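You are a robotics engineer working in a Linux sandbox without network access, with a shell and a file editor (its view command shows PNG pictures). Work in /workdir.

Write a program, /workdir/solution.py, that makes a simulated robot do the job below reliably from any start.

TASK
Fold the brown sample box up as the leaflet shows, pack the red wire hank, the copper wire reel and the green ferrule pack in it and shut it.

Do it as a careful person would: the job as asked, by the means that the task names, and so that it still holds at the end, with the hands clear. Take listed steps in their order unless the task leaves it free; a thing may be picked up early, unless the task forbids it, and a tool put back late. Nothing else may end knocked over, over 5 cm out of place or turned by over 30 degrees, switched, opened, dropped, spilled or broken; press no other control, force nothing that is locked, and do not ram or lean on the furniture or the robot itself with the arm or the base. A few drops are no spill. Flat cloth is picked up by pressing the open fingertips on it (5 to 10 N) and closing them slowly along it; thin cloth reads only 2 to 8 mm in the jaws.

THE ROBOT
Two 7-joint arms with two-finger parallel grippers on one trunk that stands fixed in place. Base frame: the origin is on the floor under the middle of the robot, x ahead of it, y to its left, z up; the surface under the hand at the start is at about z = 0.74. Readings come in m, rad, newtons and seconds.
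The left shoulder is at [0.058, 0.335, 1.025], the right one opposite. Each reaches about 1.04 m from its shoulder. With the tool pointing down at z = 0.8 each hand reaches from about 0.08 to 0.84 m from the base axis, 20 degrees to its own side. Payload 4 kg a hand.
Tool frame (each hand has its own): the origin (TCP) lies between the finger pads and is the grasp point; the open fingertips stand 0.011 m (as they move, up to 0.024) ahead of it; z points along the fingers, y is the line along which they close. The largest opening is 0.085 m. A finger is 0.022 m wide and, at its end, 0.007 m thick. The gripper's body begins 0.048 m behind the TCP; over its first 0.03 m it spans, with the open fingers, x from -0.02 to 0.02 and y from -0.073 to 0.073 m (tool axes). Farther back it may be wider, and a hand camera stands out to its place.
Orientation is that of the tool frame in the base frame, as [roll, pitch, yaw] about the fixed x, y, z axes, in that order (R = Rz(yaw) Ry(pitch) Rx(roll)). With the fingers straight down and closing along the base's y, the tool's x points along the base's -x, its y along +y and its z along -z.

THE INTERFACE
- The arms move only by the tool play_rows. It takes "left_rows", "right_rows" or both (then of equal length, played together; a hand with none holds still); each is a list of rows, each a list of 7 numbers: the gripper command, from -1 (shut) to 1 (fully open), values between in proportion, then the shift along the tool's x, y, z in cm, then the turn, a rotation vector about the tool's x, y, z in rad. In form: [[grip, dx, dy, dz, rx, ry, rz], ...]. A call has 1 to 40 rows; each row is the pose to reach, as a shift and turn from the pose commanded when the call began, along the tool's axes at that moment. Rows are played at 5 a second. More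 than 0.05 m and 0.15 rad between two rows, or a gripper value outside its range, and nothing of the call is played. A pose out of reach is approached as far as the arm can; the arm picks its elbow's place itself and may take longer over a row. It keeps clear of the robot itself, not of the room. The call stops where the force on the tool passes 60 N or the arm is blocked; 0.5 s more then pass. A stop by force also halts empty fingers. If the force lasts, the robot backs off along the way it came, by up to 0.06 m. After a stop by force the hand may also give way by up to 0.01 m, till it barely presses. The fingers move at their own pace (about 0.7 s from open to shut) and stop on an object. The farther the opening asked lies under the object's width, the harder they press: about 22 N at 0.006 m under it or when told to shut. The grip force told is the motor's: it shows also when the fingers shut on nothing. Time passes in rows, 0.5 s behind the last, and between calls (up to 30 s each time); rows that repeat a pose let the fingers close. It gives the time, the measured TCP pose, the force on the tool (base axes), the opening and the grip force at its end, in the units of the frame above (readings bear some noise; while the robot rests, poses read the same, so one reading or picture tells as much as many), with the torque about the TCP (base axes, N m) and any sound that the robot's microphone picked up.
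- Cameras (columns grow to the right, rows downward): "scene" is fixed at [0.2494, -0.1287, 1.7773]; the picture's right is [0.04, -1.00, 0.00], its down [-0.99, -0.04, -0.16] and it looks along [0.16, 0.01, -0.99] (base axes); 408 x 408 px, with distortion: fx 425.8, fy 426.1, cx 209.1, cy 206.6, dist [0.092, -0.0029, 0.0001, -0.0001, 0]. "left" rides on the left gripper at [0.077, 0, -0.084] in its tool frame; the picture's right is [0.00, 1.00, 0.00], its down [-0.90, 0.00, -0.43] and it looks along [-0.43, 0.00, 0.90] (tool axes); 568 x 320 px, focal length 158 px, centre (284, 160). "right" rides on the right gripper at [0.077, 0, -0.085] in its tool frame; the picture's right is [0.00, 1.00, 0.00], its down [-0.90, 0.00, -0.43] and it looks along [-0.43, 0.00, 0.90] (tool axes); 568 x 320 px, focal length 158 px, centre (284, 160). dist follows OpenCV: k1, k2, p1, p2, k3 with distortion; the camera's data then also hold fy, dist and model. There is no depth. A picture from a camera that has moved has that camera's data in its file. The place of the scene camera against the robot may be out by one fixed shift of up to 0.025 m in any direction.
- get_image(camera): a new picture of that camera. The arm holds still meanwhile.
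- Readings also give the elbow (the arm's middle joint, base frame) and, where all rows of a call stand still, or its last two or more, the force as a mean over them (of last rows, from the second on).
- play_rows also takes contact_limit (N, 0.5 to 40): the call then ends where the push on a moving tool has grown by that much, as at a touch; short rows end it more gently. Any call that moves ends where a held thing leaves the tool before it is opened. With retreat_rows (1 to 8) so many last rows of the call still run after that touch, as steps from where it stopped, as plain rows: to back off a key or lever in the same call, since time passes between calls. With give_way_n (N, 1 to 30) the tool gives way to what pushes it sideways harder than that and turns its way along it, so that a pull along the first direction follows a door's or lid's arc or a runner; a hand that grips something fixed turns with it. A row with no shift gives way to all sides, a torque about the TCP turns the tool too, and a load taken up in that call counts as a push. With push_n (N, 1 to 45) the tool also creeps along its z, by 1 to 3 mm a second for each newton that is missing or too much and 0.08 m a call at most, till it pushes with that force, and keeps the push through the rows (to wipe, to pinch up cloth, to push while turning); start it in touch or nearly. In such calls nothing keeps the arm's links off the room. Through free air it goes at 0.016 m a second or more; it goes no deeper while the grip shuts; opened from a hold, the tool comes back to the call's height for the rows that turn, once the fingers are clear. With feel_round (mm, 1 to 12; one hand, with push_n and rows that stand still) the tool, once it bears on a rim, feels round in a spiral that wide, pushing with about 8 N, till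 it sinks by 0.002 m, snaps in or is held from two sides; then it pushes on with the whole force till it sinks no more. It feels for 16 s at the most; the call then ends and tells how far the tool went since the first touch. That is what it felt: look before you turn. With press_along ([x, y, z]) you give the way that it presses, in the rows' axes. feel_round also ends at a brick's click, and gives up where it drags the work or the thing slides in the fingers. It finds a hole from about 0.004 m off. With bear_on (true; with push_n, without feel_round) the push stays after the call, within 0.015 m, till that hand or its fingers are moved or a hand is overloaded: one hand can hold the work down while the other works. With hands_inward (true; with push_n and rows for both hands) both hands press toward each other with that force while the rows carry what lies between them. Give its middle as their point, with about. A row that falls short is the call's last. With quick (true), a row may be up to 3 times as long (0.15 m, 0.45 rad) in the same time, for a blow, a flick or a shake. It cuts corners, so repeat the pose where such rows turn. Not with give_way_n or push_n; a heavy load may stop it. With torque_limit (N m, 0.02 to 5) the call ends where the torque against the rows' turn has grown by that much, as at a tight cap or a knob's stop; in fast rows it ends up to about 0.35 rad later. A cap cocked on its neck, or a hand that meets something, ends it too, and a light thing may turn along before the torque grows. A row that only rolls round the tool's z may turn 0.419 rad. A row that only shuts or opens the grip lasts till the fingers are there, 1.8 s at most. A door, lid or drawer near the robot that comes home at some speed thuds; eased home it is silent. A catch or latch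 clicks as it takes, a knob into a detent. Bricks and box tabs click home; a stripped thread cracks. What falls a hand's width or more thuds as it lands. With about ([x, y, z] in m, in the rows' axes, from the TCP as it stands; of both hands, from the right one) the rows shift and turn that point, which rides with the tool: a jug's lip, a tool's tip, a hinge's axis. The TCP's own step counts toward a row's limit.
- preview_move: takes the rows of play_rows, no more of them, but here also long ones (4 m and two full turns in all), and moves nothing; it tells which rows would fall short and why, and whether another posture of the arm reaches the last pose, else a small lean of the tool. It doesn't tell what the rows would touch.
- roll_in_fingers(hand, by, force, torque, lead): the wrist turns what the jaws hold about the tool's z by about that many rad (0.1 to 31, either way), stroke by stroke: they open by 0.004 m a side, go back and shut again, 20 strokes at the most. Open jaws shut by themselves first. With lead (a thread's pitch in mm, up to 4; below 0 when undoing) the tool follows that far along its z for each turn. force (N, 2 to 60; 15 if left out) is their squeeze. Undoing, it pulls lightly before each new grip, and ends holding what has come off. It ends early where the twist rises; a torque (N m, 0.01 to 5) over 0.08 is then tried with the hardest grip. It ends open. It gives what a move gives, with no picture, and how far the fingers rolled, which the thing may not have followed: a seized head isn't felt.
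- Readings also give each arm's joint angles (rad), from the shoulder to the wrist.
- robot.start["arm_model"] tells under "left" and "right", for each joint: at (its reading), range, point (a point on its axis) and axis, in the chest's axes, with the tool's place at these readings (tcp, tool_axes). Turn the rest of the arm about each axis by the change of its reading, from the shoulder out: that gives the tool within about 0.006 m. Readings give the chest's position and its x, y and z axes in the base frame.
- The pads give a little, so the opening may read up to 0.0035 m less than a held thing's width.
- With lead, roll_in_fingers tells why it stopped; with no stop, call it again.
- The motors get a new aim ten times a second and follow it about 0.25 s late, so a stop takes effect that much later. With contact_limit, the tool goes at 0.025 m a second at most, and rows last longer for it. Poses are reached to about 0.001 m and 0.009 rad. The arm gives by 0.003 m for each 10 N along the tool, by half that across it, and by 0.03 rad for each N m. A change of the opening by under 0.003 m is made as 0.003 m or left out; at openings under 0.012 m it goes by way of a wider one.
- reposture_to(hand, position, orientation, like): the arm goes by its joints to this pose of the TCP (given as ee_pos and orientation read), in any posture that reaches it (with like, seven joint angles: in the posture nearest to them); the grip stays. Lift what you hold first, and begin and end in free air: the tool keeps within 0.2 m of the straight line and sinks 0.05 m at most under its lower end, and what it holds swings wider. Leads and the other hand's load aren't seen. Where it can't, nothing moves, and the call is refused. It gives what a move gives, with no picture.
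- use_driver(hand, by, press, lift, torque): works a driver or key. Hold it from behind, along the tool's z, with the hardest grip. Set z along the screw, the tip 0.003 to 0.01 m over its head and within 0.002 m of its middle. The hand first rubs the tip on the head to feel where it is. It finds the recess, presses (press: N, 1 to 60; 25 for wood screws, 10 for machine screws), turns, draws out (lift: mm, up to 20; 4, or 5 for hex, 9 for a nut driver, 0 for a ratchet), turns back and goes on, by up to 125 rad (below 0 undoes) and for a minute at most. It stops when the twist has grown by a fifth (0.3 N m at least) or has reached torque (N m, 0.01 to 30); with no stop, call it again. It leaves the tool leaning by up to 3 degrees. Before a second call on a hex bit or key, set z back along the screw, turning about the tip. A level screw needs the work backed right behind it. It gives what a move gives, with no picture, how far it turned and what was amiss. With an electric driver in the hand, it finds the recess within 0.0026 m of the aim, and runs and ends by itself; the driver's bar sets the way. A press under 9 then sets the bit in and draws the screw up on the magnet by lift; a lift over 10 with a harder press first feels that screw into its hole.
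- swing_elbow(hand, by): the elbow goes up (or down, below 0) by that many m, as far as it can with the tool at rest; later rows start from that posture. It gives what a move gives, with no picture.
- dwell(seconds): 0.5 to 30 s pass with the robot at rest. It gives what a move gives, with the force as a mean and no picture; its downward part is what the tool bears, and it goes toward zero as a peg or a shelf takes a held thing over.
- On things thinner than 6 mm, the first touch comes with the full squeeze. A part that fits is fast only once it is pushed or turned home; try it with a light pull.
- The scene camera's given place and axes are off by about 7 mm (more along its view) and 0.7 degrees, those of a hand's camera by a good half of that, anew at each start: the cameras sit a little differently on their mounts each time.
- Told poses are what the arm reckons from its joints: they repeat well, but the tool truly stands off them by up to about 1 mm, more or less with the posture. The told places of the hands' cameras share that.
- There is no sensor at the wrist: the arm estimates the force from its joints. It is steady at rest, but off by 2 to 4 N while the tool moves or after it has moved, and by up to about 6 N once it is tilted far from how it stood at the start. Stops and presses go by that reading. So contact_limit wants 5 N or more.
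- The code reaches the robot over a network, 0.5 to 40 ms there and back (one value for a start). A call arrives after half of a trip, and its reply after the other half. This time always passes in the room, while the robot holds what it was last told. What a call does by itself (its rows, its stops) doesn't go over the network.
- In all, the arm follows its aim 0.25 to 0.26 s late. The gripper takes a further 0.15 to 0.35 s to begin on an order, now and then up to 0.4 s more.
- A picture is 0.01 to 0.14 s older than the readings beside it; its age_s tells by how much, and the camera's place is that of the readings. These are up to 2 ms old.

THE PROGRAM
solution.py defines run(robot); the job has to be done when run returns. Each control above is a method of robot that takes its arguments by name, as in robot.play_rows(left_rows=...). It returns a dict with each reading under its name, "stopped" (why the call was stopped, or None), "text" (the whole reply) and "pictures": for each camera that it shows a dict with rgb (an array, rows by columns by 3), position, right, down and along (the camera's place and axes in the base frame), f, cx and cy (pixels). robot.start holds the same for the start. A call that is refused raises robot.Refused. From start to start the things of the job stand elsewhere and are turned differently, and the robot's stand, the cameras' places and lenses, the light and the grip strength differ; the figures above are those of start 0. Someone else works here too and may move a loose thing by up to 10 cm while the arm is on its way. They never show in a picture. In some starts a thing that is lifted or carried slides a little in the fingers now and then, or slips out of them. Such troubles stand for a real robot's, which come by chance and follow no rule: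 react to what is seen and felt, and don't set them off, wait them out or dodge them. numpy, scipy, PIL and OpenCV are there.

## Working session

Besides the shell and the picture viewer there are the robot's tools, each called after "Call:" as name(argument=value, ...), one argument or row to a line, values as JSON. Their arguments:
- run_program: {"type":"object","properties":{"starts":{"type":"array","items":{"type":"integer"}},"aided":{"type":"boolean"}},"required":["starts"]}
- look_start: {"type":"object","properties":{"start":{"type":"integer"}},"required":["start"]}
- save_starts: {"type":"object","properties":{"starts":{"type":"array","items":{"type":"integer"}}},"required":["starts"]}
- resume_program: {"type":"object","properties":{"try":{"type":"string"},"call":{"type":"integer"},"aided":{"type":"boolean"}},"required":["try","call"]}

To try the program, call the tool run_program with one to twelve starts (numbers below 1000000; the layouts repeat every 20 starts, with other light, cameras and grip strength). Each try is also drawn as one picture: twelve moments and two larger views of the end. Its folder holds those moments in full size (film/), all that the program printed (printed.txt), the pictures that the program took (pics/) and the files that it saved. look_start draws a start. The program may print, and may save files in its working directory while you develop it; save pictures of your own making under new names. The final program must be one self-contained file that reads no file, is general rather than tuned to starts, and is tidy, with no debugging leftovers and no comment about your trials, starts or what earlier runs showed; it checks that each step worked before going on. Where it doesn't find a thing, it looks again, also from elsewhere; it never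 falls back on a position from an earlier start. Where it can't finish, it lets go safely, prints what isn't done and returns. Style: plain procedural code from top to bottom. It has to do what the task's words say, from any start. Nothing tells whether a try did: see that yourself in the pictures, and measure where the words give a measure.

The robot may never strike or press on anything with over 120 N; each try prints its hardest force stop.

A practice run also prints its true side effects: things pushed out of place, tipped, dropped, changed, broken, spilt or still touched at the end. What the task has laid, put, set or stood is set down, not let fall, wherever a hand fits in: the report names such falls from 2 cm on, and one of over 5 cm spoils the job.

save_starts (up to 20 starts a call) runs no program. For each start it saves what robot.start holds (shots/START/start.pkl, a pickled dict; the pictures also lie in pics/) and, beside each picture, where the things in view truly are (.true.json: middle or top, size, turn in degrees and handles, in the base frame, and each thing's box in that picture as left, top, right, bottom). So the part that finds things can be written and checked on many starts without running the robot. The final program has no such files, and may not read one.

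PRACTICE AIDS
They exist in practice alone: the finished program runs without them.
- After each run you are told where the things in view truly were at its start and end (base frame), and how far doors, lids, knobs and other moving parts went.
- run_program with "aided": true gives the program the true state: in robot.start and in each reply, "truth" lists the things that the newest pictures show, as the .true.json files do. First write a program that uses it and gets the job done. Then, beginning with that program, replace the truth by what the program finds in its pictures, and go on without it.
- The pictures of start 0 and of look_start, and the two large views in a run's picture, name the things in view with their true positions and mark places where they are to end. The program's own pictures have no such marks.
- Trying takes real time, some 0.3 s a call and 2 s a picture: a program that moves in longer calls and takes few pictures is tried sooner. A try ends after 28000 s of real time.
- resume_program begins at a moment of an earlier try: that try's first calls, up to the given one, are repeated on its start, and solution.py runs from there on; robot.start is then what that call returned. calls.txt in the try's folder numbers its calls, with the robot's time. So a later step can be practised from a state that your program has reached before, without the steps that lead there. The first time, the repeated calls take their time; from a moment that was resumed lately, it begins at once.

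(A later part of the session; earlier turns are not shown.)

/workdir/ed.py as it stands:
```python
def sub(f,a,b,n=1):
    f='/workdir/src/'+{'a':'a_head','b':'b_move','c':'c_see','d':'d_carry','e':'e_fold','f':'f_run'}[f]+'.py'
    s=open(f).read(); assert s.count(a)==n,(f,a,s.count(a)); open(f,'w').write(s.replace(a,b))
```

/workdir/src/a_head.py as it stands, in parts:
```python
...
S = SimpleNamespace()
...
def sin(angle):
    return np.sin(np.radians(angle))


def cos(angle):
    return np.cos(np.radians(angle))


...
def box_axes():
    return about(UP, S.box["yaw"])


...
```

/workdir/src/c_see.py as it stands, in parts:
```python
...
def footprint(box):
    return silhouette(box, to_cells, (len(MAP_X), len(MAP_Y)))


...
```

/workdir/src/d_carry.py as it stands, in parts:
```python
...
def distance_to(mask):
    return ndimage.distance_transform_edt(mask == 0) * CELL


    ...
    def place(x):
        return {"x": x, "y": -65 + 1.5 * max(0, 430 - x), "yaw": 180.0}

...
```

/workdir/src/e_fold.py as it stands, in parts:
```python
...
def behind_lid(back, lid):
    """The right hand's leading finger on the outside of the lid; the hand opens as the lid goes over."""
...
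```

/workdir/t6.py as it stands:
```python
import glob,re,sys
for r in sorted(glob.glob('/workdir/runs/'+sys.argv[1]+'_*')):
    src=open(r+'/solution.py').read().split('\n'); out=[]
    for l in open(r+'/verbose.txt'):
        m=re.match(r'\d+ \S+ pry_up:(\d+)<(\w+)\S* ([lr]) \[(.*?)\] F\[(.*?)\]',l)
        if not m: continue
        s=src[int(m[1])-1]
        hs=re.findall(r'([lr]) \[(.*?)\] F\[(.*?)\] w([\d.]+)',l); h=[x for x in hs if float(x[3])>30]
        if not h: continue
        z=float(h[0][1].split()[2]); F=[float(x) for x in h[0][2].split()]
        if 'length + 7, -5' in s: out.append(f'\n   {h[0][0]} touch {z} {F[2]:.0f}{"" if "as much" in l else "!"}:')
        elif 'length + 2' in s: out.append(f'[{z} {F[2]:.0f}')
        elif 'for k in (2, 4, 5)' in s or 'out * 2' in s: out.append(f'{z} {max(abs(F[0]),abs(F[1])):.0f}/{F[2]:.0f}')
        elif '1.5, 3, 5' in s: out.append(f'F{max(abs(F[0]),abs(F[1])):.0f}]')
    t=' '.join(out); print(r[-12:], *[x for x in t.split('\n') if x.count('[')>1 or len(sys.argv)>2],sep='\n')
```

View /workdir/runs/050_start29/film.png

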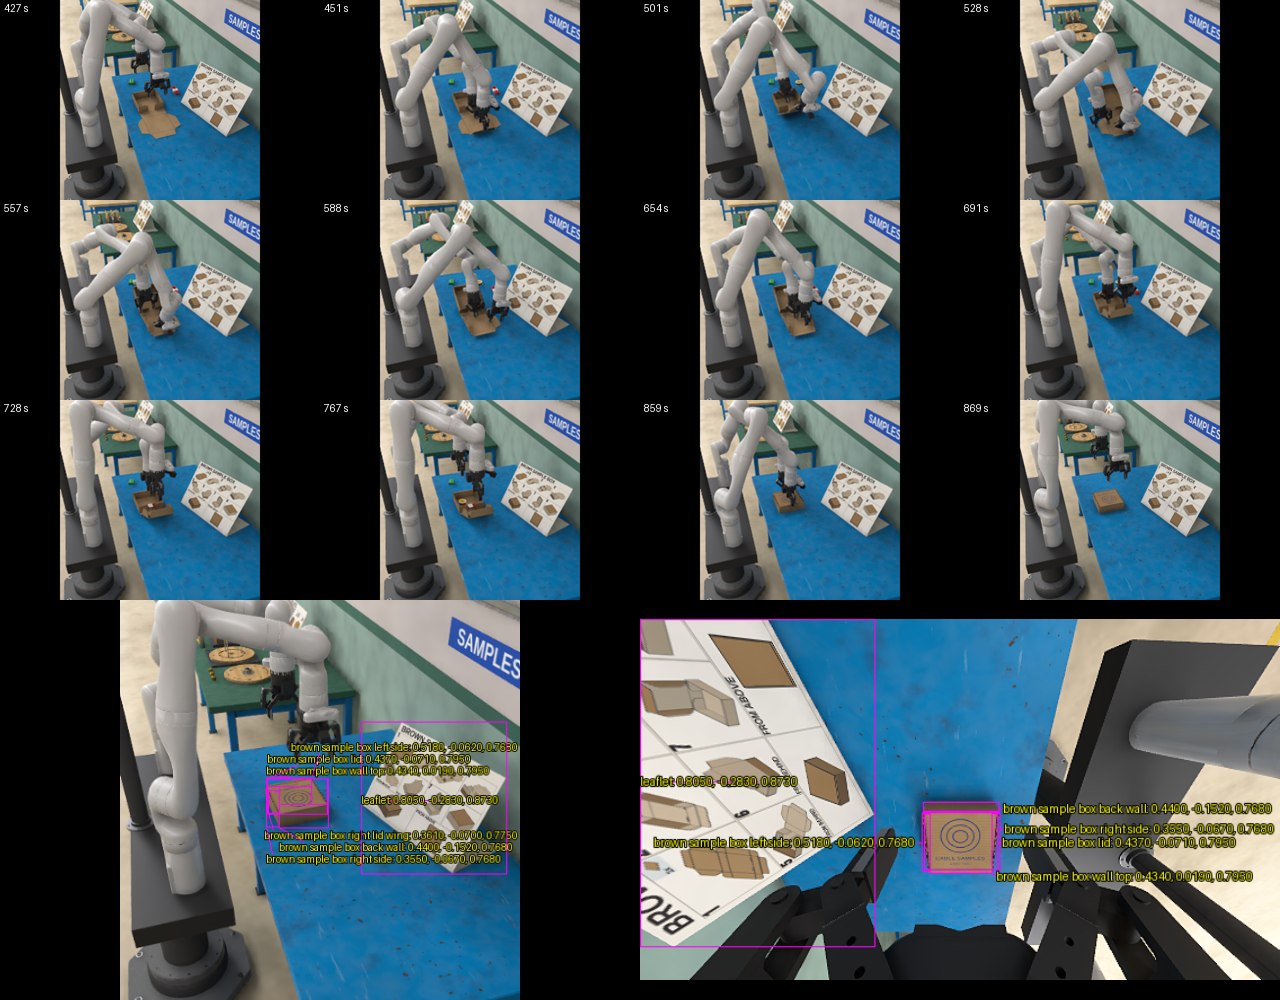

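```bash
cd /workdir && python3 - <<'E'
from ed import sub
sub('e','''        under = behind_lid(22, 0)
        start = (under[0] + box_axes() @ (0, 104, 42), *under[1:])
        path = [under] + [behind_lid(back, 0) for back in range(30, 91, 10)]
        path += [behind_lid(90, lid) for lid in (10, 20, 30, 30, 40, 50)]
''','''        low = np.clip(S.box["back"] - 8, 8, 22)
        path = [behind_lid(back, 0) for back in np.linspace(low, 90, 8)]
        path += [behind_lid(90, lid) for lid in (10, 20, 30, 30, 40, 50)]
        start = (path[0][0] + box_axes() @ (0, 112 * cos(low), 112 * sin(low)), *path[0][1:])
''')
sub('c','''    labels, count = ndimage.label(cv2.morphologyEx(bare,''','''    labels, _ = ndimage.label(cv2.morphologyEx(bare,''')
sub('c','''    labels, count = ndimage.label(cv2.morphologyEx(taken,''','''    labels, _ = ndimage.label(cv2.morphologyEx(taken,''')
sub('d','''    finger_room = [dict(place, y=place["y"] + 25) for place in (way[0], way[-1])]
    gap = distance_to(sum(footprint(place) for place in way + finger_room))''','''    before_front = [dict(place, y=place["y"] + 25) for place in (way[0], way[-1])]
    gap = distance_to(sum(footprint(place) for place in way + before_front))''')
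E
./mk
```

```text
(no output)
```

Call:
run_program(
  starts=[30,31,32,33,35,36,37,38],
  aided=true,
)

```text
start 30: the program ran to its end; ended at 874 s after 428 calls; force stops 0; side effects: none; picture: runs/051_start30/film.png
truly, at the start (base frame, m): brown sample box middle [0.491, -0.127, 0.741], turned 171.0 degrees; red wire hank middle [0.448, 0.239, 0.749], turned -142.0 degrees; brown sample box inside top [0.491, -0.129, 0.743], turned 171.0 degrees; copper wire reel middle [0.295, 0.158, 0.75], turned 99.0 degrees; green ferrule pack middle [0.304, 0.043, 0.75], turned -4.0 degrees; brown sample box inner wall middle [0.519, 0.043, 0.741], turned to -0.0 degrees (shut 90.0, open 0.0); brown sample box wall top middle [0.514, 0.014, 0.741], turned to -0.0 degrees (shut 90.0, open 0.0); brown sample box front wall middle [0.509, -0.015, 0.741], turned to -0.0 degrees (shut 90.0, open 0.0); brown sample box back wall middle [0.473, -0.239, 0.741], turned to -0.0 degrees (shut 90.0, open 0.0); brown sample box right front ear middle [0.402, 0.001, 0.741], turned to -0.0 degrees (shut 90.0, open 0.0); brown sample box left back ear middle [0.58, -0.255, 0.741], turned to 0.0 degrees (shut 90.0, open 0.0); brown sample box lid middle [0.456, -0.346, 0.741], turned to 0.0 degrees (shut 90.0, open 0.0); brown sample box left front ear middle [0.616, -0.033, 0.741], turned to -0.0 degrees (shut 90.0, open 0.0); brown sample box right back ear middle [0.367, -0.221, 0.741], turned to 0.0 degrees (shut 90.0, open 0.0); brown sample box left lid wing middle [0.552, -0.365, 0.741], turned to 0.0 degrees (shut 90.0, open 0.0); brown sample box left side middle [0.598, -0.144, 0.741], turned to -0.0 degrees (shut 90.0, open 0.0)
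truly, at the end (base frame, m): brown sample box wall top middle [0.447, 0.018, 0.795], turned to 88.9 degrees (shut 90.0, open 0.0); brown sample box lid middle [0.445, -0.073, 0.795], turned to 91.9 degrees (shut 90.0, open 0.0); brown sample box lid flap middle [0.447, 0.01, 0.773], turned to 87.8 degrees (shut 90.0, open 0.0); brown sample box front wall middle [0.447, 0.021, 0.768], turned to 89.5 degrees (shut 90.0, open 0.0); brown sample box back wall middle [0.442, -0.153, 0.768], turned to 87.7 degrees (shut 90.0, open 0.0); brown sample box right lid wing middle [0.369, -0.067, 0.774], turned to 93.2 degrees (shut 90.0, open 0.0); brown sample box left side middle [0.526, -0.068, 0.768], turned to 89.8 degrees (shut 90.0, open 0.0); brown sample box right side middle [0.363, -0.063, 0.768], turned to 90.3 degrees (shut 90.0, open 0.0); leaflet middle [0.759, -0.175, 0.873], turned -89.0 degrees
truly, parts that move: brown sample box inner wall turns from 90 (shut) to 0 (open) degrees: -0 at the start, -0 to 107.7 on the way, 90.3 at the end; brown sample box wall top turns from 90 (shut) to 0 (open) degrees: -0 at the start, -0 to 95.9 on the way, 88.9 at the end; brown sample box front wall turns from 90 (shut) to 0 (open) degrees: -0 at the start, -0.1 to 90.8 on the way, 89.5 at the end; brown sample box back wall turns from 90 (shut) to 0 (open) degrees: -0 at the start, -0.1 to 90.5 on the way, 87.7 at the end; brown sample box right front ear turns from 90 (shut) to 0 (open) degrees: -0 at the start, -58.4 to 157.4 on the way, 89.6 at the end; brown sample box left back ear turns from 90 (shut) to 0 (open) degrees: 0 at the start, -67 to 157.5 on the way, 91 at the end; brown sample box lid turns from 90 (shut) to 0 (open) degrees: 0 at the start, -1.3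 to 91.9 on the way, 91.9 at the end; brown sample box left front ear turns from 90 (shut) to 0 (open) degrees: -0 at the start, -67 to 156.5 on the way, 89.6 at the end
The box is folded, packed and shut.

start 31: the program ran to its end; ended at 875 s after 430 calls; force stops 0; side effects: none; picture: runs/051_start31/film.png
truly, at the start (base frame, m): brown sample box middle [0.389, -0.127, 0.741], turned -178.0 degrees; red wire hank middle [0.449, 0.201, 0.749], turned -89.0 degrees; brown sample box inside top [0.39, -0.128, 0.743], turned -178.0 degrees; copper wire reel middle [0.38, 0.17, 0.75], turned -171.0 degrees; green ferrule pack middle [0.297, 0.209, 0.75], turned -152.0 degrees; brown sample box left side middle [0.498, -0.123, 0.741], turned to -0.0 degrees (shut 90.0, open 0.0); brown sample box back wall middle [0.393, -0.24, 0.741], turned to -0.0 degrees (shut 90.0, open 0.0); brown sample box left back ear middle [0.501, -0.236, 0.741], turned to 0.0 degrees (shut 90.0, open 0.0); brown sample box front wall middle [0.386, -0.013, 0.741], turned to -0.0 degrees (shut 90.0, open 0.0); brown sample box left front ear middle [0.494, -0.011, 0.741], turned to -0.0 degrees (shut 90.0, open 0.0); brown sample box right side middle [0.281, -0.13, 0.741], turned to -0.0 degrees (shut 90.0, open 0.0); brown sample box wall top middle [0.385, 0.016, 0.741], turned to -0.0 degrees (shut 90.0, open 0.0); brown sample box right back ear middle [0.285, -0.243, 0.741], turned to 0.0 degrees (shut 90.0, open 0.0); brown sample box inner wall middle [0.384, 0.046, 0.741], turned to -0.0 degrees (shut 90.0, open 0.0); leaflet middle [0.734, -0.162, 0.873], turned -101.0 degrees; brown sample box right front ear middle [0.278, -0.018, 0.741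], turned to -0.0 degrees (shut 90.0, open 0.0)
truly, at the end (base frame, m): brown sample box wall top middle [0.423, 0.02, 0.795], turned to 90.0 degrees (shut 90.0, open 0.0); brown sample box lid middle [0.425, -0.071, 0.794], turned to 92.3 degrees (shut 90.0, open 0.0); brown sample box lid flap middle [0.423, 0.012, 0.772], turned to 87.5 degrees (shut 90.0, open 0.0); brown sample box front wall middle [0.423, 0.023, 0.768], turned to 89.5 degrees (shut 90.0, open 0.0); brown sample box inner wall middle [0.423, 0.016, 0.768], turned to 89.3 degrees (shut 90.0, open 0.0); brown sample box right lid wing middle [0.349, -0.069, 0.774], turned to 94.4 degrees (shut 90.0, open 0.0); brown sample box back wall middle [0.427, -0.151, 0.768], turned to 87.7 degrees (shut 90.0, open 0.0); brown sample box left side middle [0.506, -0.062, 0.768], turned to 89.8 degrees (shut 90.0, open 0.0); brown sample box right side middle [0.343, -0.065, 0.768], turned to 89.9 degrees (shut 90.0, open 0.0); leaflet middle [0.734, -0.162, 0.873], turned -101.0 degrees
truly, parts that move: brown sample box left side turns from 90 (shut) to 0 (open) degrees: -0 at the start, -0 to 155.2 on the way, 89.8 at the end; brown sample box back wall turns from 90 (shut) to 0 (open) degrees: -0 at the start, -0.1 to 90.5 on the way, 87.7 at the end; brown sample box left back ear turns from 90 (shut) to 0 (open) degrees: 0 at the start, -59.4 to 155.8 on the way, 90.9 at the end; brown sample box front wall turns from 90 (shut) to 0 (open) degrees: -0 at the start, -0.1 to 91 on the way, 89.5 at the end; brown sample box left front ear turns from 90 (shut) to 0 (open) degrees: -0 at the start, -59.4 to 158.1 on the way, 89.6 at the end; brown sample box right side turns from 90 (shut) to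 0 (open) degrees: -0 at the start, -0 to 156.5 on the way, 89.9 at the end; brown sample box wall top turns from 90 (shut) to 0 (open) degrees: -0 at the start, -0 to 97.1 on the way, 90 at the end; brown sample box right back ear turns from 90 (shut) to 0 (open) degrees: 0 at the start, -64 to 156.3 on the way, 90.9 at the end
The box is folded, packed and shut.

start 32: the program ran to its end; ended at 854 s after 424 calls; force stops 0; side effects: none; picture: runs/051_start32/film.png
truly, at the start (base frame, m): brown sample box middle [0.476, -0.235, 0.741], turned -157.0 degrees; red wire hank middle [0.7, 0.108, 0.749], turned 35.0 degrees; brown sample box inside top [0.477, -0.236, 0.743], turned -157.0 degrees; copper wire reel middle [0.603, -0.029, 0.75], turned -113.0 degrees; green ferrule pack middle [0.488, 0.129, 0.75], turned 180.0 degrees; brown sample box back wall middle [0.521, -0.339, 0.741], turned to -0.0 degrees (shut 90.0, open 0.0); brown sample box right side middle [0.377, -0.277, 0.741], turned to -0.0 degrees (shut 90.0, open 0.0); brown sample box right back ear middle [0.421, -0.381, 0.741], turned to 0.0 degrees (shut 90.0, open 0.0); brown sample box left side middle [0.576, -0.192, 0.741], turned to -0.0 degrees (shut 90.0, open 0.0); brown sample box left back ear middle [0.62, -0.296, 0.741], turned to 0.0 degrees (shut 90.0, open 0.0); brown sample box front wall middle [0.432, -0.131, 0.741], turned to -0.0 degrees (shut 90.0, open 0.0); brown sample box right front ear middle [0.333, -0.174, 0.741], turned to -0.0 degrees (shut 90.0, open 0.0); brown sample box lid middle [0.563, -0.438, 0.741], turned to 0.0 degrees (shut 90.0, open 0.0); brown sample box right lid wing middle [0.474, -0.48, 0.741], turned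 to 0.0 degrees (shut 90.0, open 0.0); brown sample box wall top middle [0.42, -0.103, 0.741], turned to -0.0 degrees (shut 90.0, open 0.0); brown sample box left front ear middle [0.532, -0.089, 0.741], turned to -0.0 degrees (shut 90.0, open 0.0)
truly, at the end (base frame, m): brown sample box wall top middle [0.482, 0.021, 0.795], turned to 88.9 degrees (shut 90.0, open 0.0); brown sample box lid middle [0.486, -0.07, 0.795], turned to 92.2 degrees (shut 90.0, open 0.0); brown sample box lid flap middle [0.483, 0.013, 0.773], turned to 87.5 degrees (shut 90.0, open 0.0); brown sample box front wall middle [0.482, 0.024, 0.768], turned to 89.5 degrees (shut 90.0, open 0.0); brown sample box inner wall middle [0.483, 0.017, 0.768], turned to 90.3 degrees (shut 90.0, open 0.0); brown sample box back wall middle [0.49, -0.15, 0.768], turned to 87.7 degrees (shut 90.0, open 0.0); brown sample box right side middle [0.405, -0.066, 0.768], turned to 89.8 degrees (shut 90.0, open 0.0); brown sample box left side middle [0.568, -0.059, 0.768], turned to 89.8 degrees (shut 90.0, open 0.0); leaflet middle [0.795, -0.22, 0.873], turned -87.0 degrees
truly, parts that move: brown sample box back wall turns from 90 (shut) to 0 (open) degrees: -0 at the start, -0.1 to 90.6 on the way, 87.7 at the end; brown sample box right side turns from 90 (shut) to 0 (open) degrees: -0 at the start, -0 to 155 on the way, 89.8 at the end; brown sample box right back ear turns from 90 (shut) to 0 (open) degrees: 0 at the start, -59.2 to 158.2 on the way, 91.1 at the end; brown sample box left side turns from 90 (shut) to 0 (open) degrees: -0 at the start, -0 to 154.4 on the way, 89.8 at the end; brown sample box left back ear turns from 90 (shut) to 0 (open) degrees: 0 at the start, -56.3 to 158.6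 on the way, 91 at the end; brown sample box front wall turns from 90 (shut) to 0 (open) degrees: -0 at the start, -0.1 to 90.8 on the way, 89.5 at the end; brown sample box right front ear turns from 90 (shut) to 0 (open) degrees: -0 at the start, -59.3 to 157.5 on the way, 89.6 at the end; brown sample box lid turns from 90 (shut) to 0 (open) degrees: 0 at the start, -0.6 to 92.3 on the way, 92.2 at the end
The box is folded, packed and shut.

start 33: the program ran to its end; ended at 910 s after 454 calls; force stops 0; side effects: none; picture: runs/051_start33/film.png
truly, at the start (base frame, m): brown sample box middle [0.379, -0.164, 0.741], turned 175.0 degrees; red wire hank middle [0.638, 0.117, 0.749], turned 32.0 degrees; brown sample box inside top [0.379, -0.166, 0.743], turned 175.0 degrees; copper wire reel middle [0.512, 0.056, 0.75], turned 87.0 degrees; green ferrule pack middle [0.472, 0.15, 0.75], turned 172.0 degrees; brown sample box left back ear middle [0.477, -0.286, 0.741], turned to 0.0 degrees (shut 90.0, open 0.0); brown sample box left lid wing middle [0.457, -0.397, 0.741], turned to 0.0 degrees (shut 90.0, open 0.0); leaflet middle [0.767, -0.302, 0.873], turned -78.0 degrees; brown sample box left side middle [0.487, -0.174, 0.741], turned to -0.0 degrees (shut 90.0, open 0.0); brown sample box back wall middle [0.37, -0.277, 0.741], turned to -0.0 degrees (shut 90.0, open 0.0); brown sample box lid middle [0.36, -0.385, 0.741], turned to 0.0 degrees (shut 90.0, open 0.0); brown sample box lid flap middle [0.351, -0.488, 0.741], turned to 0.0 degrees (shut 90.0, open 0.0); brown sample box inner wall middle [0.395, 0.008, 0.741], turned to -0.0 degrees (shut 90.0, open 0.0); brown sample box left front ear middle [0.497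, -0.062, 0.741], turned to -0.0 degrees (shut 90.0, open 0.0); brown sample box wall top middle [0.392, -0.022, 0.741], turned to -0.0 degrees (shut 90.0, open 0.0); brown sample box right back ear middle [0.262, -0.267, 0.741], turned to 0.0 degrees (shut 90.0, open 0.0)
truly, at the end (base frame, m): brown sample box wall top middle [0.432, 0.021, 0.795], turned to 89.9 degrees (shut 90.0, open 0.0); brown sample box lid flap middle [0.432, 0.013, 0.778], turned to 89.0 degrees (shut 90.0, open 0.0); brown sample box lid middle [0.433, -0.07, 0.797], turned to 90.4 degrees (shut 90.0, open 0.0); brown sample box front wall middle [0.431, 0.024, 0.768], turned to 89.5 degrees (shut 90.0, open 0.0); brown sample box inner wall middle [0.432, 0.017, 0.768], turned to 89.4 degrees (shut 90.0, open 0.0); brown sample box right lid wing middle [0.358, -0.067, 0.777], turned to 94.3 degrees (shut 90.0, open 0.0); brown sample box back wall middle [0.434, -0.15, 0.768], turned to 87.6 degrees (shut 90.0, open 0.0); brown sample box right side middle [0.351, -0.064, 0.768], turned to 90.0 degrees (shut 90.0, open 0.0); brown sample box left side middle [0.515, -0.061, 0.768], turned to 89.9 degrees (shut 90.0, open 0.0); leaflet middle [0.767, -0.302, 0.873], turned -78.0 degrees
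truly, parts that move: brown sample box left back ear turns from 90 (shut) to 0 (open) degrees: 0 at the start, -68.1 to 155.3 on the way, 90.8 at the end; brown sample box left lid wing turns from 90 (shut) to 0 (open) degrees: 0 at the start, 0 to 160.4 on the way, 95.1 at the end; brown sample box left side turns from 90 (shut) to 0 (open) degrees: -0 at the start, -0 to 157.8 on the way, 89.9 at the end; brown sample box back wall turns from 90 (shut) to 0 (open) degrees: -0 at the start, -0.1 to 90.5 on the way, 87.6 at the end; brown sample box lid turns from 90 (shut) to 0 (open) degrees: 0 at the start, -1.3 to 90.4 on the way, 90.4 at the end; brown sample box lid flap turns from 90 (shut) to 0 (open) degrees: 0 at the start, 0 to 128 on the way, 89 at the end; brown sample box inner wall turns from 90 (shut) to 0 (open) degrees: -0 at the start, -0 to 108 on the way, 89.4 at the end; brown sample box left front ear turns from 90 (shut) to 0 (open) degrees: -0 at the start, -68.1 to 158.9 on the way, 89.6 at the end
Trying again: stopped in row 4 (left hand): the held thing left the tool; the commanded pose is now the measured one
The box is folded, packed and shut.

start 35: the program ran to its end; ended at 889 s after 442 calls; force stops 0; side effects: none; picture: runs/051_start35/film.png
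truly, at the start (base frame, m): brown sample box middle [0.534, -0.135, 0.741], turned -176.0 degrees; red wire hank middle [0.573, 0.141, 0.749], turned 60.0 degrees; brown sample box inside top [0.534, -0.137, 0.743], turned -176.0 degrees; copper wire reel middle [0.464, 0.143, 0.75], turned -70.0 degrees; green ferrule pack middle [0.355, 0.048, 0.75], turned -111.0 degrees; brown sample box back wall middle [0.542, -0.248, 0.741], turned to -0.0 degrees (shut 90.0, open 0.0); brown sample box right back ear middle [0.434, -0.255, 0.741], turned to 0.0 degrees (shut 90.0, open 0.0); brown sample box right side middle [0.426, -0.142, 0.741], turned to -0.0 degrees (shut 90.0, open 0.0); brown sample box left back ear middle [0.649, -0.241, 0.741], turned to 0.0 degrees (shut 90.0, open 0.0); brown sample box left side middle [0.642, -0.128, 0.741], turned to -0.0 degrees (shut 90.0, open 0.0); brown sample box lid middle [0.549, -0.356, 0.741], turned to 0.0 degrees (shut 90.0, open 0.0); brown sample box front wall middle [0.527, -0.022, 0.741], turned to -0.0 degrees (shut 90.0, open 0.0); brown sample box right lid wing middle [0.451, -0.366, 0.741], turned to 0.0 degrees (shut 90.0, open 0.0); brown sample box right front ear middle [0.419, -0.03, 0.741], turned to -0.0 degrees (shut 90.0, open 0.0); brown sample box wall top middle [0.525, 0.008, 0.741], turned to -0.0 degrees (shut 90.0, open 0.0); brown sample box inner wall middle [0.523, 0.037, 0.741], turned to -0.0 degrees (shut 90.0, open 0.0)
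truly, at the end (base frame, m): brown sample box wall top middle [0.439, 0.023, 0.795], turned to 89.6 degrees (shut 90.0, open 0.0); brown sample box lid flap middle [0.439, 0.015, 0.775], turned to 88.3 degrees (shut 90.0, open 0.0); brown sample box lid middle [0.442, -0.068, 0.796], turned to 91.3 degrees (shut 90.0, open 0.0); brown sample box front wall middle [0.438, 0.026, 0.768], turned to 89.5 degrees (shut 90.0, open 0.0); brown sample box right lid wing middle [0.366, -0.067, 0.775], turned to 93.2 degrees (shut 90.0, open 0.0); brown sample box back wall middle [0.445, -0.148, 0.768], turned to 87.7 degrees (shut 90.0, open 0.0); brown sample box right side middle [0.36, -0.064, 0.768], turned to 89.9 degrees (shut 90.0, open 0.0); brown sample box left side middle [0.523, -0.058, 0.768], turned to 89.9 degrees (shut 90.0, open 0.0); leaflet middle [0.831, -0.151, 0.873], turned -89.0 degrees
truly, parts that move: brown sample box back wall turns from 90 (shut) to 0 (open) degrees: -0 at the start, -0.1 to 90.5 on the way, 87.7 at the end; brown sample box right back ear turns from 90 (shut) to 0 (open) degrees: 0 at the start, -63.8 to 157.6 on the way, 91.2 at the end; brown sample box right side turns from 90 (shut) to 0 (open) degrees: -0 at the start, -0 to 156.4 on the way, 89.9 at the end; brown sample box left back ear turns from 90 (shut) to 0 (open) degrees: 0 at the start, -68 to 156.4 on the way, 91.4 at the end; brown sample box left side turns from 90 (shut) to 0 (open) degrees: -0 at the start, -0 to 157.8 on the way, 89.9 at the end; brown sample box lid turns from 90 (shut) to 0 (open) degrees: 0 at the start, -1.3 to 91.3 on the way, 91.3 at the end; brown sample box front wall turns from 90 (shut) to 0 (open) degrees: -0 at the start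, -0.1 to 91 on the way, 89.5 at the end; brown sample box right lid wing turns from 90 (shut) to 0 (open) degrees: 0 at the start, 0 to 157.3 on the way, 93.2 at the end
The box is folded, packed and shut.

start 36: the program ran to its end; ended at 915 s after 449 calls; force stops 0; side effects: none; picture: runs/051_start36/film.png
truly, at the start (base frame, m): brown sample box middle [0.52, -0.211, 0.741], turned 146.0 degrees; red wire hank middle [0.605, 0.284, 0.749], turned -169.0 degrees; brown sample box inside top [0.519, -0.212, 0.743], turned 146.0 degrees; copper wire reel middle [0.476, 0.005, 0.75], turned -67.0 degrees; green ferrule pack middle [0.675, 0.029, 0.75], turned 133.0 degrees; brown sample box back wall middle [0.456, -0.305, 0.741], turned to -0.0 degrees (shut 90.0, open 0.0); brown sample box right side middle [0.431, -0.15, 0.741], turned to -0.0 degrees (shut 90.0, open 0.0); brown sample box right back ear middle [0.368, -0.243, 0.741], turned to 0.0 degrees (shut 90.0, open 0.0); brown sample box left side middle [0.61, -0.272, 0.741], turned to -0.0 degrees (shut 90.0, open 0.0); brown sample box left back ear middle [0.546, -0.365, 0.741], turned to 0.0 degrees (shut 90.0, open 0.0); brown sample box front wall middle [0.584, -0.117, 0.741], turned to -0.0 degrees (shut 90.0, open 0.0); brown sample box right front ear middle [0.494, -0.057, 0.741], turned to -0.0 degrees (shut 90.0, open 0.0); brown sample box wall top middle [0.601, -0.093, 0.741], turned to -0.0 degrees (shut 90.0, open 0.0); brown sample box lid middle [0.396, -0.394, 0.741], turned to -0.0 degrees (shut 90.0, open 0.0); brown sample box left front ear middle [0.673, -0.179, 0.741], turned to -0.0 degrees (shut 90.0, open 0.0); brown sample box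 right lid wing middle [0.313, -0.342, 0.741], turned to 0.0 degrees (shut 90.0, open 0.0)
truly, at the end (base frame, m): brown sample box middle [0.532, -0.066, 0.741], turned 176.0 degrees; brown sample box wall top middle [0.538, 0.017, 0.795], turned to 89.0 degrees (shut 90.0, open 0.0); brown sample box lid middle [0.532, -0.073, 0.795], turned to 92.2 degrees (shut 90.0, open 0.0); brown sample box lid flap middle [0.537, 0.009, 0.773], turned to 87.5 degrees (shut 90.0, open 0.0); brown sample box front wall middle [0.538, 0.021, 0.768], turned to 89.5 degrees (shut 90.0, open 0.0); brown sample box inner wall middle [0.538, 0.013, 0.768], turned to 90.3 degrees (shut 90.0, open 0.0); brown sample box back wall middle [0.526, -0.154, 0.768], turned to 87.7 degrees (shut 90.0, open 0.0); brown sample box right lid wing middle [0.457, -0.065, 0.774], turned to 93.9 degrees (shut 90.0, open 0.0); brown sample box left side middle [0.614, -0.072, 0.768], turned to 89.8 degrees (shut 90.0, open 0.0); brown sample box right side middle [0.451, -0.061, 0.768], turned to 89.8 degrees (shut 90.0, open 0.0)
truly, parts that move: brown sample box back wall turns from 90 (shut) to 0 (open) degrees: -0 at the start, -0.1 to 90.5 on the way, 87.7 at the end; brown sample box right side turns from 90 (shut) to 0 (open) degrees: -0 at the start, -0 to 152.8 on the way, 89.8 at the end; brown sample box right back ear turns from 90 (shut) to 0 (open) degrees: 0 at the start, -51.3 to 157.1 on the way, 91 at the end; brown sample box left side turns from 90 (shut) to 0 (open) degrees: -0 at the start, -0 to 155 on the way, 89.8 at the end; brown sample box left back ear turns from 90 (shut) to 0 (open) degrees: 0 at the start, -58.2 to 157.3 on the way, 90.9 at the end; brown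 sample box front wall turns from 90 (shut) to 0 (open) degrees: -0 at the start, -0.1 to 90.9 on the way, 89.5 at the end; brown sample box right front ear turns from 90 (shut) to 0 (open) degrees: -0 at the start, -51.4 to 157.1 on the way, 89.6 at the end; brown sample box wall top turns from 90 (shut) to 0 (open) degrees: -0 at the start, -0.5 to 97.1 on the way, 89 at the end
The box is folded, packed and shut.

start 37: the program ran to its end; ended at 854 s after 421 calls; force stops 0; side effects: none; picture: runs/051_start37/film.png
truly, at the start (base frame, m): brown sample box middle [0.463, -0.113, 0.741], turned -165.0 degrees; red wire hank middle [0.452, 0.247, 0.749], turned 119.0 degrees; brown sample box inside top [0.464, -0.115, 0.743], turned -165.0 degrees; copper wire reel middle [0.623, 0.251, 0.75], turned 8.0 degrees; green ferrule pack middle [0.53, 0.116, 0.75], turned 109.0 degrees; brown sample box left side middle [0.568, -0.085, 0.741], turned to -0.0 degrees (shut 90.0, open 0.0); brown sample box back wall middle [0.493, -0.222, 0.741], turned to -0.0 degrees (shut 90.0, open 0.0); brown sample box left back ear middle [0.597, -0.193, 0.741], turned to 0.0 degrees (shut 90.0, open 0.0); brown sample box right side middle [0.359, -0.142, 0.741], turned to -0.0 degrees (shut 90.0, open 0.0); brown sample box front wall middle [0.434, -0.004, 0.741], turned to -0.0 degrees (shut 90.0, open 0.0); brown sample box left front ear middle [0.538, 0.024, 0.741], turned to -0.0 degrees (shut 90.0, open 0.0); brown sample box right back ear middle [0.389, -0.25, 0.741], turned to 0.0 degrees (shut 90.0, open 0.0); brown sample box lid middle [0.522, -0.327, 0.741], turned to 0.0 degrees (shut 90.0, open 0.0); brown sample box left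 lid wing middle [0.617, -0.304, 0.741], turned to 0.0 degrees (shut 90.0, open 0.0); brown sample box wall top middle [0.426, 0.025, 0.741], turned to -0.0 degrees (shut 90.0, open 0.0); brown sample box inner wall middle [0.418, 0.053, 0.741], turned to -0.0 degrees (shut 90.0, open 0.0)
truly, at the end (base frame, m): brown sample box wall top middle [0.465, 0.023, 0.795], turned to 89.7 degrees (shut 90.0, open 0.0); brown sample box lid middle [0.473, -0.067, 0.795], turned to 92.2 degrees (shut 90.0, open 0.0); brown sample box lid flap middle [0.465, 0.015, 0.773], turned to 87.5 degrees (shut 90.0, open 0.0); brown sample box front wall middle [0.464, 0.027, 0.768], turned to 89.5 degrees (shut 90.0, open 0.0); brown sample box inner wall middle [0.465, 0.02, 0.768], turned to 89.5 degrees (shut 90.0, open 0.0); brown sample box back wall middle [0.48, -0.147, 0.768], turned to 87.7 degrees (shut 90.0, open 0.0); brown sample box right lid wing middle [0.397, -0.07, 0.774], turned to 92.4 degrees (shut 90.0, open 0.0); brown sample box left side middle [0.553, -0.052, 0.768], turned to 89.8 degrees (shut 90.0, open 0.0); brown sample box right side middle [0.391, -0.067, 0.768], turned to 89.8 degrees (shut 90.0, open 0.0); leaflet middle [0.795, -0.251, 0.873], turned -108.0 degrees
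truly, parts that move: brown sample box left side turns from 90 (shut) to 0 (open) degrees: -0 at the start, -0 to 154.9 on the way, 89.8 at the end; brown sample box back wall turns from 90 (shut) to 0 (open) degrees: -0 at the start, -0.1 to 90.5 on the way, 87.7 at the end; brown sample box left back ear turns from 90 (shut) to 0 (open) degrees: 0 at the start, -58 to 156.5 on the way, 90.6 at the end; brown sample box right side turns from 90 (shut) to 0 (open) degrees: -0 at the start, -0 to 155.2 on the way, 89.8 at the end; brown sample box front wall turns from 90 (shut) to 0 (open) degrees: -0 at the start, -0.1 to 90.9 on the way, 89.5 at the end; brown sample box left front ear turns from 90 (shut) to 0 (open) degrees: -0 at the start, -58.1 to 157.3 on the way, 89.6 at the end; brown sample box right back ear turns from 90 (shut) to 0 (open) degrees: 0 at the start, -59.8 to 155.5 on the way, 90.6 at the end; brown sample box lid turns from 90 (shut) to 0 (open) degrees: 0 at the start, -1.3 to 92.3 on the way, 92.2 at the end
The box is folded, packed and shut.

start 38: the program ran to its end; ended at 874 s after 436 calls; force stops 0; side effects: none; picture: runs/051_start38/film.png
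truly, at the start (base frame, m): brown sample box middle [0.48, -0.25, 0.741], turned -155.0 degrees; red wire hank middle [0.476, 0.14, 0.749], turned 152.0 degrees; brown sample box inside top [0.48, -0.252, 0.743], turned -155.0 degrees; copper wire reel middle [0.639, 0.137, 0.75], turned -161.0 degrees; green ferrule pack middle [0.403, 0.019, 0.75], turned 44.0 degrees; brown sample box right side middle [0.382, -0.296, 0.741], turned to -0.0 degrees (shut 90.0, open 0.0); brown sample box left front ear middle [0.531, -0.103, 0.741], turned to -0.0 degrees (shut 90.0, open 0.0); brown sample box back wall middle [0.527, -0.353, 0.741], turned to -0.0 degrees (shut 90.0, open 0.0); brown sample box right back ear middle [0.429, -0.398, 0.741], turned to 0.0 degrees (shut 90.0, open 0.0); brown sample box inner wall middle [0.407, -0.093, 0.741], turned to -0.0 degrees (shut 90.0, open 0.0); brown sample box wall top middle [0.42, -0.12, 0.741], turned to -0.0 degrees (shut 90.0, open 0.0); brown sample box right front ear middle [0.334, -0.193, 0.741], turned to -0.0 degrees (shut 90.0, open 0.0); brown sample box front wall middle [0.432, -0.147, 0.741], turned to -0.0 degrees (shut 90.0, open 0.0); brown sample box left side middle [0.578, -0.205, 0.741], turned to -0.0 degrees (shut 90.0, open 0.0); brown sample box left back ear middle [0.625, -0.307, 0.741], turned to 0.0 degrees (shut 90.0, open 0.0); brown sample box lid middle [0.573, -0.451, 0.741], turned to 0.0 degrees (shut 90.0, open 0.0)
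truly, at the end (base frame, m): brown sample box wall top middle [0.473, 0.018, 0.795], turned to 90.0 degrees (shut 90.0, open 0.0); brown sample box lid middle [0.479, -0.073, 0.795], turned to 92.1 degrees (shut 90.0, open 0.0); brown sample box lid flap middle [0.474, 0.009, 0.773], turned to 87.7 degrees (shut 90.0, open 0.0); brown sample box front wall middle [0.473, 0.021, 0.768], turned to 89.5 degrees (shut 90.0, open 0.0); brown sample box inner wall middle [0.473, 0.014, 0.768], turned to 89.3 degrees (shut 90.0, open 0.0); brown sample box right lid wing middle [0.403, -0.074, 0.774], turned to 93.9 degrees (shut 90.0, open 0.0); brown sample box back wall middle [0.484, -0.153, 0.768], turned to 87.8 degrees (shut 90.0, open 0.0); brown sample box left side middle [0.56, -0.061, 0.768], turned to 90.0 degrees (shut 90.0, open 0.0); brown sample box right side middle [0.397, -0.071, 0.768], turned to 89.8 degrees (shut 90.0, open 0.0); leaflet middle [0.853, -0.333, 0.873], turned -88.0 degrees
truly, parts that move: brown sample box right side turns from 90 (shut) to 0 (open) degrees: -0 at the start, -0 to 155.5 on the way, 89.8 at the end; brown sample box left front ear turns from 90 (shut) to 0 (open) degrees: -0 at the start, -63.7 to 158.3 on the way, 89.6 at the end; brown sample box back wall turns from 90 (shut) to 0 (open) degrees: -0 at the start, -0.1 to 90.6 on the way, 87.8 at the end; brown sample box right back ear turns from 90 (shut) to 0 (open) degrees: 0 at the start, -60.7 to 158.7 on the way, 91.8 at the end; brown sample box inner wall turns from 90 (shut) to 0 (open) degrees: -0 at the start, -0 to 105.6 on the way, 89.3 at the end; brown sample box wall top turns from 90 (shut) to 0 (open) degrees: -0 at the start, -0.4 to 97.1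 on the way, 90 at the end; brown sample box right front ear turns from 90 (shut) to 0 (open) degrees: -0 at the start, -60.7 to 157.2 on the way, 89.6 at the end; brown sample box front wall turns from 90 (shut) to 0 (open) degrees: -0 at the start, -0.1 to 90.9 on the way, 89.5 at the end
Trying again: the copper wire reel is not in the fingers
The box is folded, packed and shut.
```

```bash
cd /workdir; ./ls_ 051; python3 t6.py '051*' 2>&1 | tail -30; tail -22 runs/051_start33/verbose.txt | cut -c1-200
```

```text
## 051_start30
   sides look(1s) n=95 q=[0.97, 0.97] box [442.7 -74.1 180.1] err [-0.1 -1.4 0.1] s+=93/91 e+-=-30/-30 e++=-29/-30 greerr[ 2. -6.]
   things look(1s) n=373 q=[0.98, 0.98] box [446.9 -67.5 178.2] err [ 2.2 -0.1 -0.1]
  looks [1, 6, 4, 1, 1, 3, 3, 1] first s+91 s-92 e++92 e-+93 e+-93 e--92 back36 flap25 w+93 w-94
   END 428 w-=94 w+=93 red[2,45,12] cop[35,-18,13] gre[-32,-21,13]
## 051_start31
   sides look(1s) n=31 q=[1.0, 1.0] box [ 389.3 -130.1 181.8] err [-0.3 -1.8 0.1]
   sides look(1s) n=46 q=[1.0, 1.0] box [ 389.6 -130.2 181.7] err [ 0. -1.9 0. ]
   sides look(1s) n=57 q=[1.0, 1.0] box [417. -72. 180.5] err [ 0.2 -1.9 -0.1] greerr[ 1. -15.]
   sides look(1s) n=96 q=[0.98, 0.98] box [419. -70.3 182. ] err [ 0.1 -1.7 -0.1] s+=93/92 e+-=-33/-34 e++=-33/-33
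   ears look(1s) n=132 q=[0.98, 0.98] box [420.3 -71. 181.6] err [ 0.6 -1.8 -0.1] e++=93/92
   ears look(1s) n=168 q=[0.99, 0.99] box [422.9 -71. 181.7] err [ 0.5 -1.8 0. ] e--=91/94
   front_wall look(2s) n=222 q=[1.0, 1.0] box [423.6 -66.5 181.6] err [ 0.9 -2.1 -0.1] front=91/90 top=96/90 inner=92/89 e+-=90/90 e--=91/90
   back_wall look(1s) n=255 q=[0.99, 0.99] box [423.7 -66. 181.6] err [ 1. -1.8 -0.1] back=36/35 flap=26/25
   lid look(1s) n=286 q=[0.99, 0.99] box [424.5 -66.1 181.3] err [ 1.3 -1.7 -0. ] w+=96/94
  looks [1, 6, 4, 1, 1, 3, 3, 1] first s+92 s-90 e++92 e-+92 e+-94 e--94 back35 flap25 w+94 w-94
   END 430 w-=94 w+=94 red[2,44,12] cop[35,-19,13] gre[-32,-22,13]
## 051_start32
   back_wall look(1s) n=250 q=[0.99, 0.99] box [486.8 -65.2 181.9] err [ 0.7 0.2 -0.2] back=35/34 flap=27/26 greerr[ 1. -9.]
   lid look(1s) n=281 q=[0.99, 1.0] box [484.8 -64.4 182.7] err [0.9 0.2 0. ] back=30/31 w+=96/95 greerr[ 0. -10.]
   lid look(1s) n=312 q=[0.99, 0.99] box [486.4 -65.2 182.3] err [ 0.7 -0.1 -0.1] back=26/27 w-=94/93 greerr[ 1. -9.]
   lid TEXT 329 rise:358 left hand out of reach, approached as far as the arm can: row 4 (row 4: joint 4 at its end (1 is at the should
   lid look(1s) n=336 q=[0.99, 0.99] box [486.6 -64.7 182.2] err [ 0.9 0.4 -0.2] flap=77/74 greerr[ 0. -9.]
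   things look(1s) n=351 q=[0.99, 0.99] box [486.6 -64.4 182.2] err [ 0.8 0.7 -0.2] greerr[ 2. -9.]
   things look(1s) n=369 q=[0.99, 0.99] box [486.6 -64.1 182.2] err [ 0.9 1. -0.2] greerr[ 1. -8.]
  looks [1, 6, 4, 1, 1, 3, 3, 1] first s+91 s-90 e++94 e-+94 e+-93 e--92 back34 flap26 w+95 w-93
   END 424 w+=95 w-=93 red[0,45,12] cop[37,-20,13] gre[-34,-24,13]
## 051_start33
   earings survey(10s) n=15 q=[0.79, 0.85] box [ 378.9 -166.2 175. ] err [-0.3 -0.5 -0. ]
   sides look(1s) n=30 q=[0.84, 0.84] box [ 378.9 -166.2 175.1] err [-0.4 -0.5 0. ]
   sides TEXT 37 carry:852 stopped in row 4 (left hand): the held thing left the tool; the commanded pose is now the measured one
   sides PRINT 37 Trying again: stopped in row 4 (left hand): the held thing left the tool; the commanded pose is now the measured one
   sides look(1s) n=45 q=[0.83, 0.84] box [ 378.6 -166.6 175. ] err [-0.7 -0.8 -0. ]
   sides look(1s) n=60 q=[0.83, 0.83] box [ 378.7 -166.2 175. ] err [-0.5 -0.5 -0. ]
   sides look(1s) n=75 q=[0.84, 0.83] box [ 378.7 -166.4 175. ] err [-0.5 -0.7 -0. ]
   back_wall look(1s) n=280 q=[0.99, 0.99] box [431.2 -64.3 181.7] err [ 0.2 -1.1 0.1] back=36/35 flap=25/24 greerr[ -1. -12.]
   lid look(1s) n=311 q=[0.98, 0.98] box [431.7 -64. 181.4] err [ 0.2 -0.6 -0.1] back=33/32 w+=97/94 greerr[ -1. -11.]
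   lid look(1s) n=342 q=[1.0, 1.0] box [433. -64.1 181.1] err [ 0.3 -0.1 0.1] w-=97/95 greerr[ -1. -12.]
   lid look(1s) n=366 q=[0.99, 0.99] box [433.3 -64.2 181. ] err [ 0.4 -0.2 0.1] back=29/29 flap=79/75 greerr[ -1. -12.]
   things look(1s) n=381 q=[0.99, 0.98] box [433.5 -64.5 180.9] err [ 0.4 -0.4 0.1] greerr[ -1. -13.]
   things look(1s) n=399 q=[0.98, 0.98] box [433.4 -64.2 180.9] err [ 0.4 -0.1 0.1] greerr[ 0. -12.]
  looks [1, 8, 4, 1, 1, 3, 3, 1] first s+90 s-93 e++93 e-+92 e+-92 e--94 back35 flap24 w+94 w-95
   END 454 w-=95 w+=94 red[0,46,12] cop[34,-19,13] gre[-33,-22,13]
## 051_start35
   sides look(1s) n=74 q=[1.0, 1.0] box [456. -79.3 182.9] err [-13.1 9. 8.4]
   sides look(1s) n=85 q=[1.0, 1.0] box [439.9 -68.7 181.7] err [-15.4 10.5 8.9] rederr[-4. -9.]
   sides look(1s) n=109 q=[1.0, 0.99] box [439.9 -67.4 182.7] err [-0.1 -0.5 -0. ] s+=93/92 e+-=-34/-34 e++=-33/-34 rederr[-4. -9.]
   sides look(1s) n=133 q=[0.99, 0.99] box [440.5 -67.6 182.4] err [ 0.1 -0.6 -0. ] s-=92/92 e--=-34/-35 e-+=-34/-35 rederr[-3. -7.]
   ears look(1s) n=145 q=[1.0, 1.0] box [440.8 -67.2 182.5] err [ 0. -0.2 0.1] s+=91/90 e++=93/94 rederr[-3. -7.]
   ears look(1s) n=157 q=[1.0, 1.0] box [441. -67.1 182.4] err [-0. -0.3 0. ] e-+=92/93 rederr[-3. -6.]
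   ears look(1s) n=169 q=[1.0, 1.0] box [440.6 -66.8 182.6] err [ 0.4 -0.6 0. ] e+-=91/93 rederr[-3. -6.]
   ears look(1s) n=181 q=[1.0, 1.0] box [439.6 -67.2 182.8] err [ 0.2 -0.7 -0.1] s-=90/90 e--=93/94 rederr[-3. -6.]
   front_wall look(2s) n=234 q=[1.0, 1.0] box [440.7 -63.2 182.9] err [ 0.4 -0.6 -0.1] front=90/90 top=89/90 inner=93/90 e+-=91/90 e--=93/90 rederr[-3. -6.]
  looks [1, 7, 4, 1, 1, 3, 3, 1] first s+92 s-92 e++94 e-+93 e+-93 e--94 back35 flap25 w+93 w-96
   END 442 w+=93 w-=96 red[-2,45,12] cop[36,-17,13] gre[-34,-22,13]
## 051_start36
   lid TEXT 286 rise:358 left hand out of reach, approached as far as the arm can: row 3 (row 3: joint 4 at its end (1 is at the should
   lid TEXT 329 rise:358 left hand out of reach, approached as far as the arm can: row 3 (row 3: joint 4 at its end (1 is at the should
   lid TEXT 353 rise:358 left hand out of reach, approached as far as the arm can: row 3 (row 3: joint 4 at its end (1 is at the should
  looks [1, 6, 4, 1, 1, 3, 3, 1] first s+90 s-90 e++93 e-+93 e+-93 e--93 back35 flap26 w+94 w-93
   END 449 w+=94 w-=93 red[0,44,12] cop[37,-20,13] gre[-33,-24,13]
## 051_start37
   back_wall look(1s) n=234 q=[0.99, 0.99] box [476.4 -64.7 183.1] err [ 0. -1.7 0.1] back=36/36 flap=25/25
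  looks [1, 5, 4, 1, 1, 3, 3, 1] first s+91 s-90 e++92 e-+93 e+-94 e--93 back36 flap25 w+92 w-93
   END 421 w-=93 red[-1,44,12] cop[35,-20,13] gre[-32,-22,13]
## 051_start38
   earings survey(10s) n=15 q=[0.71, 1.0] box [ 480.3 -251.4 204.7] err [-0.1 0.4 -0.1] greerr[4. 5.]
   sides look(1s) n=30 q=[0.99, 0.99] box [ 479.8 -251.4 204.8] err [-0.6 0.3 -0. ] greerr[ 4. -9.]
   sides PRINT 36 Trying again: the copper wire reel is not in the fingers
   sides look(1s) n=44 q=[1.0, 1.0] box [ 480. -251.9 204.8] err [-0.4 -0.2 -0. ] greerr[ 4. -7.]
   lid TEXT 341 rise:358 left hand out of reach, approached as far as the arm can: row 4 (row 4: joint 4 at its end (1 is at the should
  looks [1, 7, 4, 1, 1, 3, 3, 1] first s+91 s-91 e++94 e-+93 e+-93 e--94 back35 flap26 w+94 w-96
   END 436 w+=94 w-=96 red[-2,44,12] cop[37,-19,13] gre[-32,-22,13]
/051_start30
/051_start31
/051_start32
/051_start33
/051_start35
/051_start36
   r touch 2.9 3: [2.8 3 3.6 14/-1 3.6 15/-1 F1] [3.0 6 2.7 10/3 3.5 16/2 F8] 
   r touch 2.0 7!: [2.8 3 2.8 12/-0 4.0 14/-1 F2] [2.5 7 2.6 8/2 3.9 19/-0 F8]
/051_start37
   r touch 3.0 1: [2.7 4 2.2 7/6 1.8 14/7 F1] [2.8 8 2.3 6/8 1.7 16/9 F18] 
/051_start38
434 877.6 shut_lid:1333<achieve:1360 l [   0.7 -120.7   68.5] F[-0.3  0.4 -0.4] w0.0 
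435 880.2 shut_lid:1334<achieve:1360 l [  1.  -84.8  61.5] F[ 1.4 -0.9 -1.1] w0.0 flap=101
436 881.7 shut_lid:1336<achieve:1360 r [-0.7 48.3 56.9] F[0.9 3.2 2.6] w86.0 flap=105 lid=82 back=89
437 883.7 shut_lid:1337<achieve:1360 l [   1.2 -121.4   76.5] F[ 0.8  2.  -0.1] w0.0 back=90 flap=96
438 884.4 shut_lid:1339<achieve:1360 r [-0.4 46.8 51.9] F[ 0.3  2.5 -0.2] w85.1 lid=86 flap=93
439 885.2 shut_lid:1339<achieve:1360 r [-0.5 46.5 50.5] F[-2.1  0.1  0.7] w85.1 lid=89 flap=91
440 886.3 shut_lid:1343<achieve:1360 l [  0.4 -79.1  99.9] F[ 1.   0.1 -1.2] w0.0 
441 888.1 press:337<shut_lid:1344 l [  0.8 -79.4  67.7] F[ 0.8  1.1 -0.7] w0.0 
442 889.3 press:340<shut_lid:1344 l [  0.8 -78.8  55.7] F[0.3 1.4 1.4] w0.0 
443 890.2 press:343<shut_lid:1344 l [  0.8 -78.7  55.6] F[1.5 0.3 6.1] w0.0 
444 891.2 press:343<shut_lid:1344 l [  0.8 -78.7  55.5] F[ 1.9 -0.1  8.1] w0.0 
445 892.1 press:343<shut_lid:1344 l [  0.7 -78.8  55.5] F[2.  1.  9.5] w0.0 
446 893.0 press:343<shut_lid:1344 l [  0.7 -78.8  55.4] F[ 1.2  0.6 11. ] w0.0 
447 898.6 shut_lid:1345<achieve:1360 
448 900.3 lift:349<shut_lid:1346 r [  0.5  46.7 179.9] F[-0.6 -0.9 -0.7] w85.1 
449 901.8 lift:349<shut_lid:1347 l [  2.3 -78.8 155.3] F[ 1.3  1.1 -1.4] w0.0 lid=90 flap=89 back=88 e++=91
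450 905.3 shut_lid:1348<achieve:1360 
451 907.0 rise:358<look_at_box:556 l [  1.4 -79.3 229. ] F[ 1.4  0.4 -0.7] w0.0 r [ -0.2  47.  229.6] F[-0.4  0.6 -1.1] w85.1 
452 910.0 pictures_from:410<look_at_box:560 l [   1.  -100.1  289.8] F[ 2.   1.1 -0.6] w85.1 r [  0.  199.7 290.5] F[-0.3  0.4 -1.5] w85.1 
453 None take_picture:400<take_picture:1485  taken
454 None take_picture:400<take_picture:1485  taken
PRINT The box is folded, packed and shut.
```

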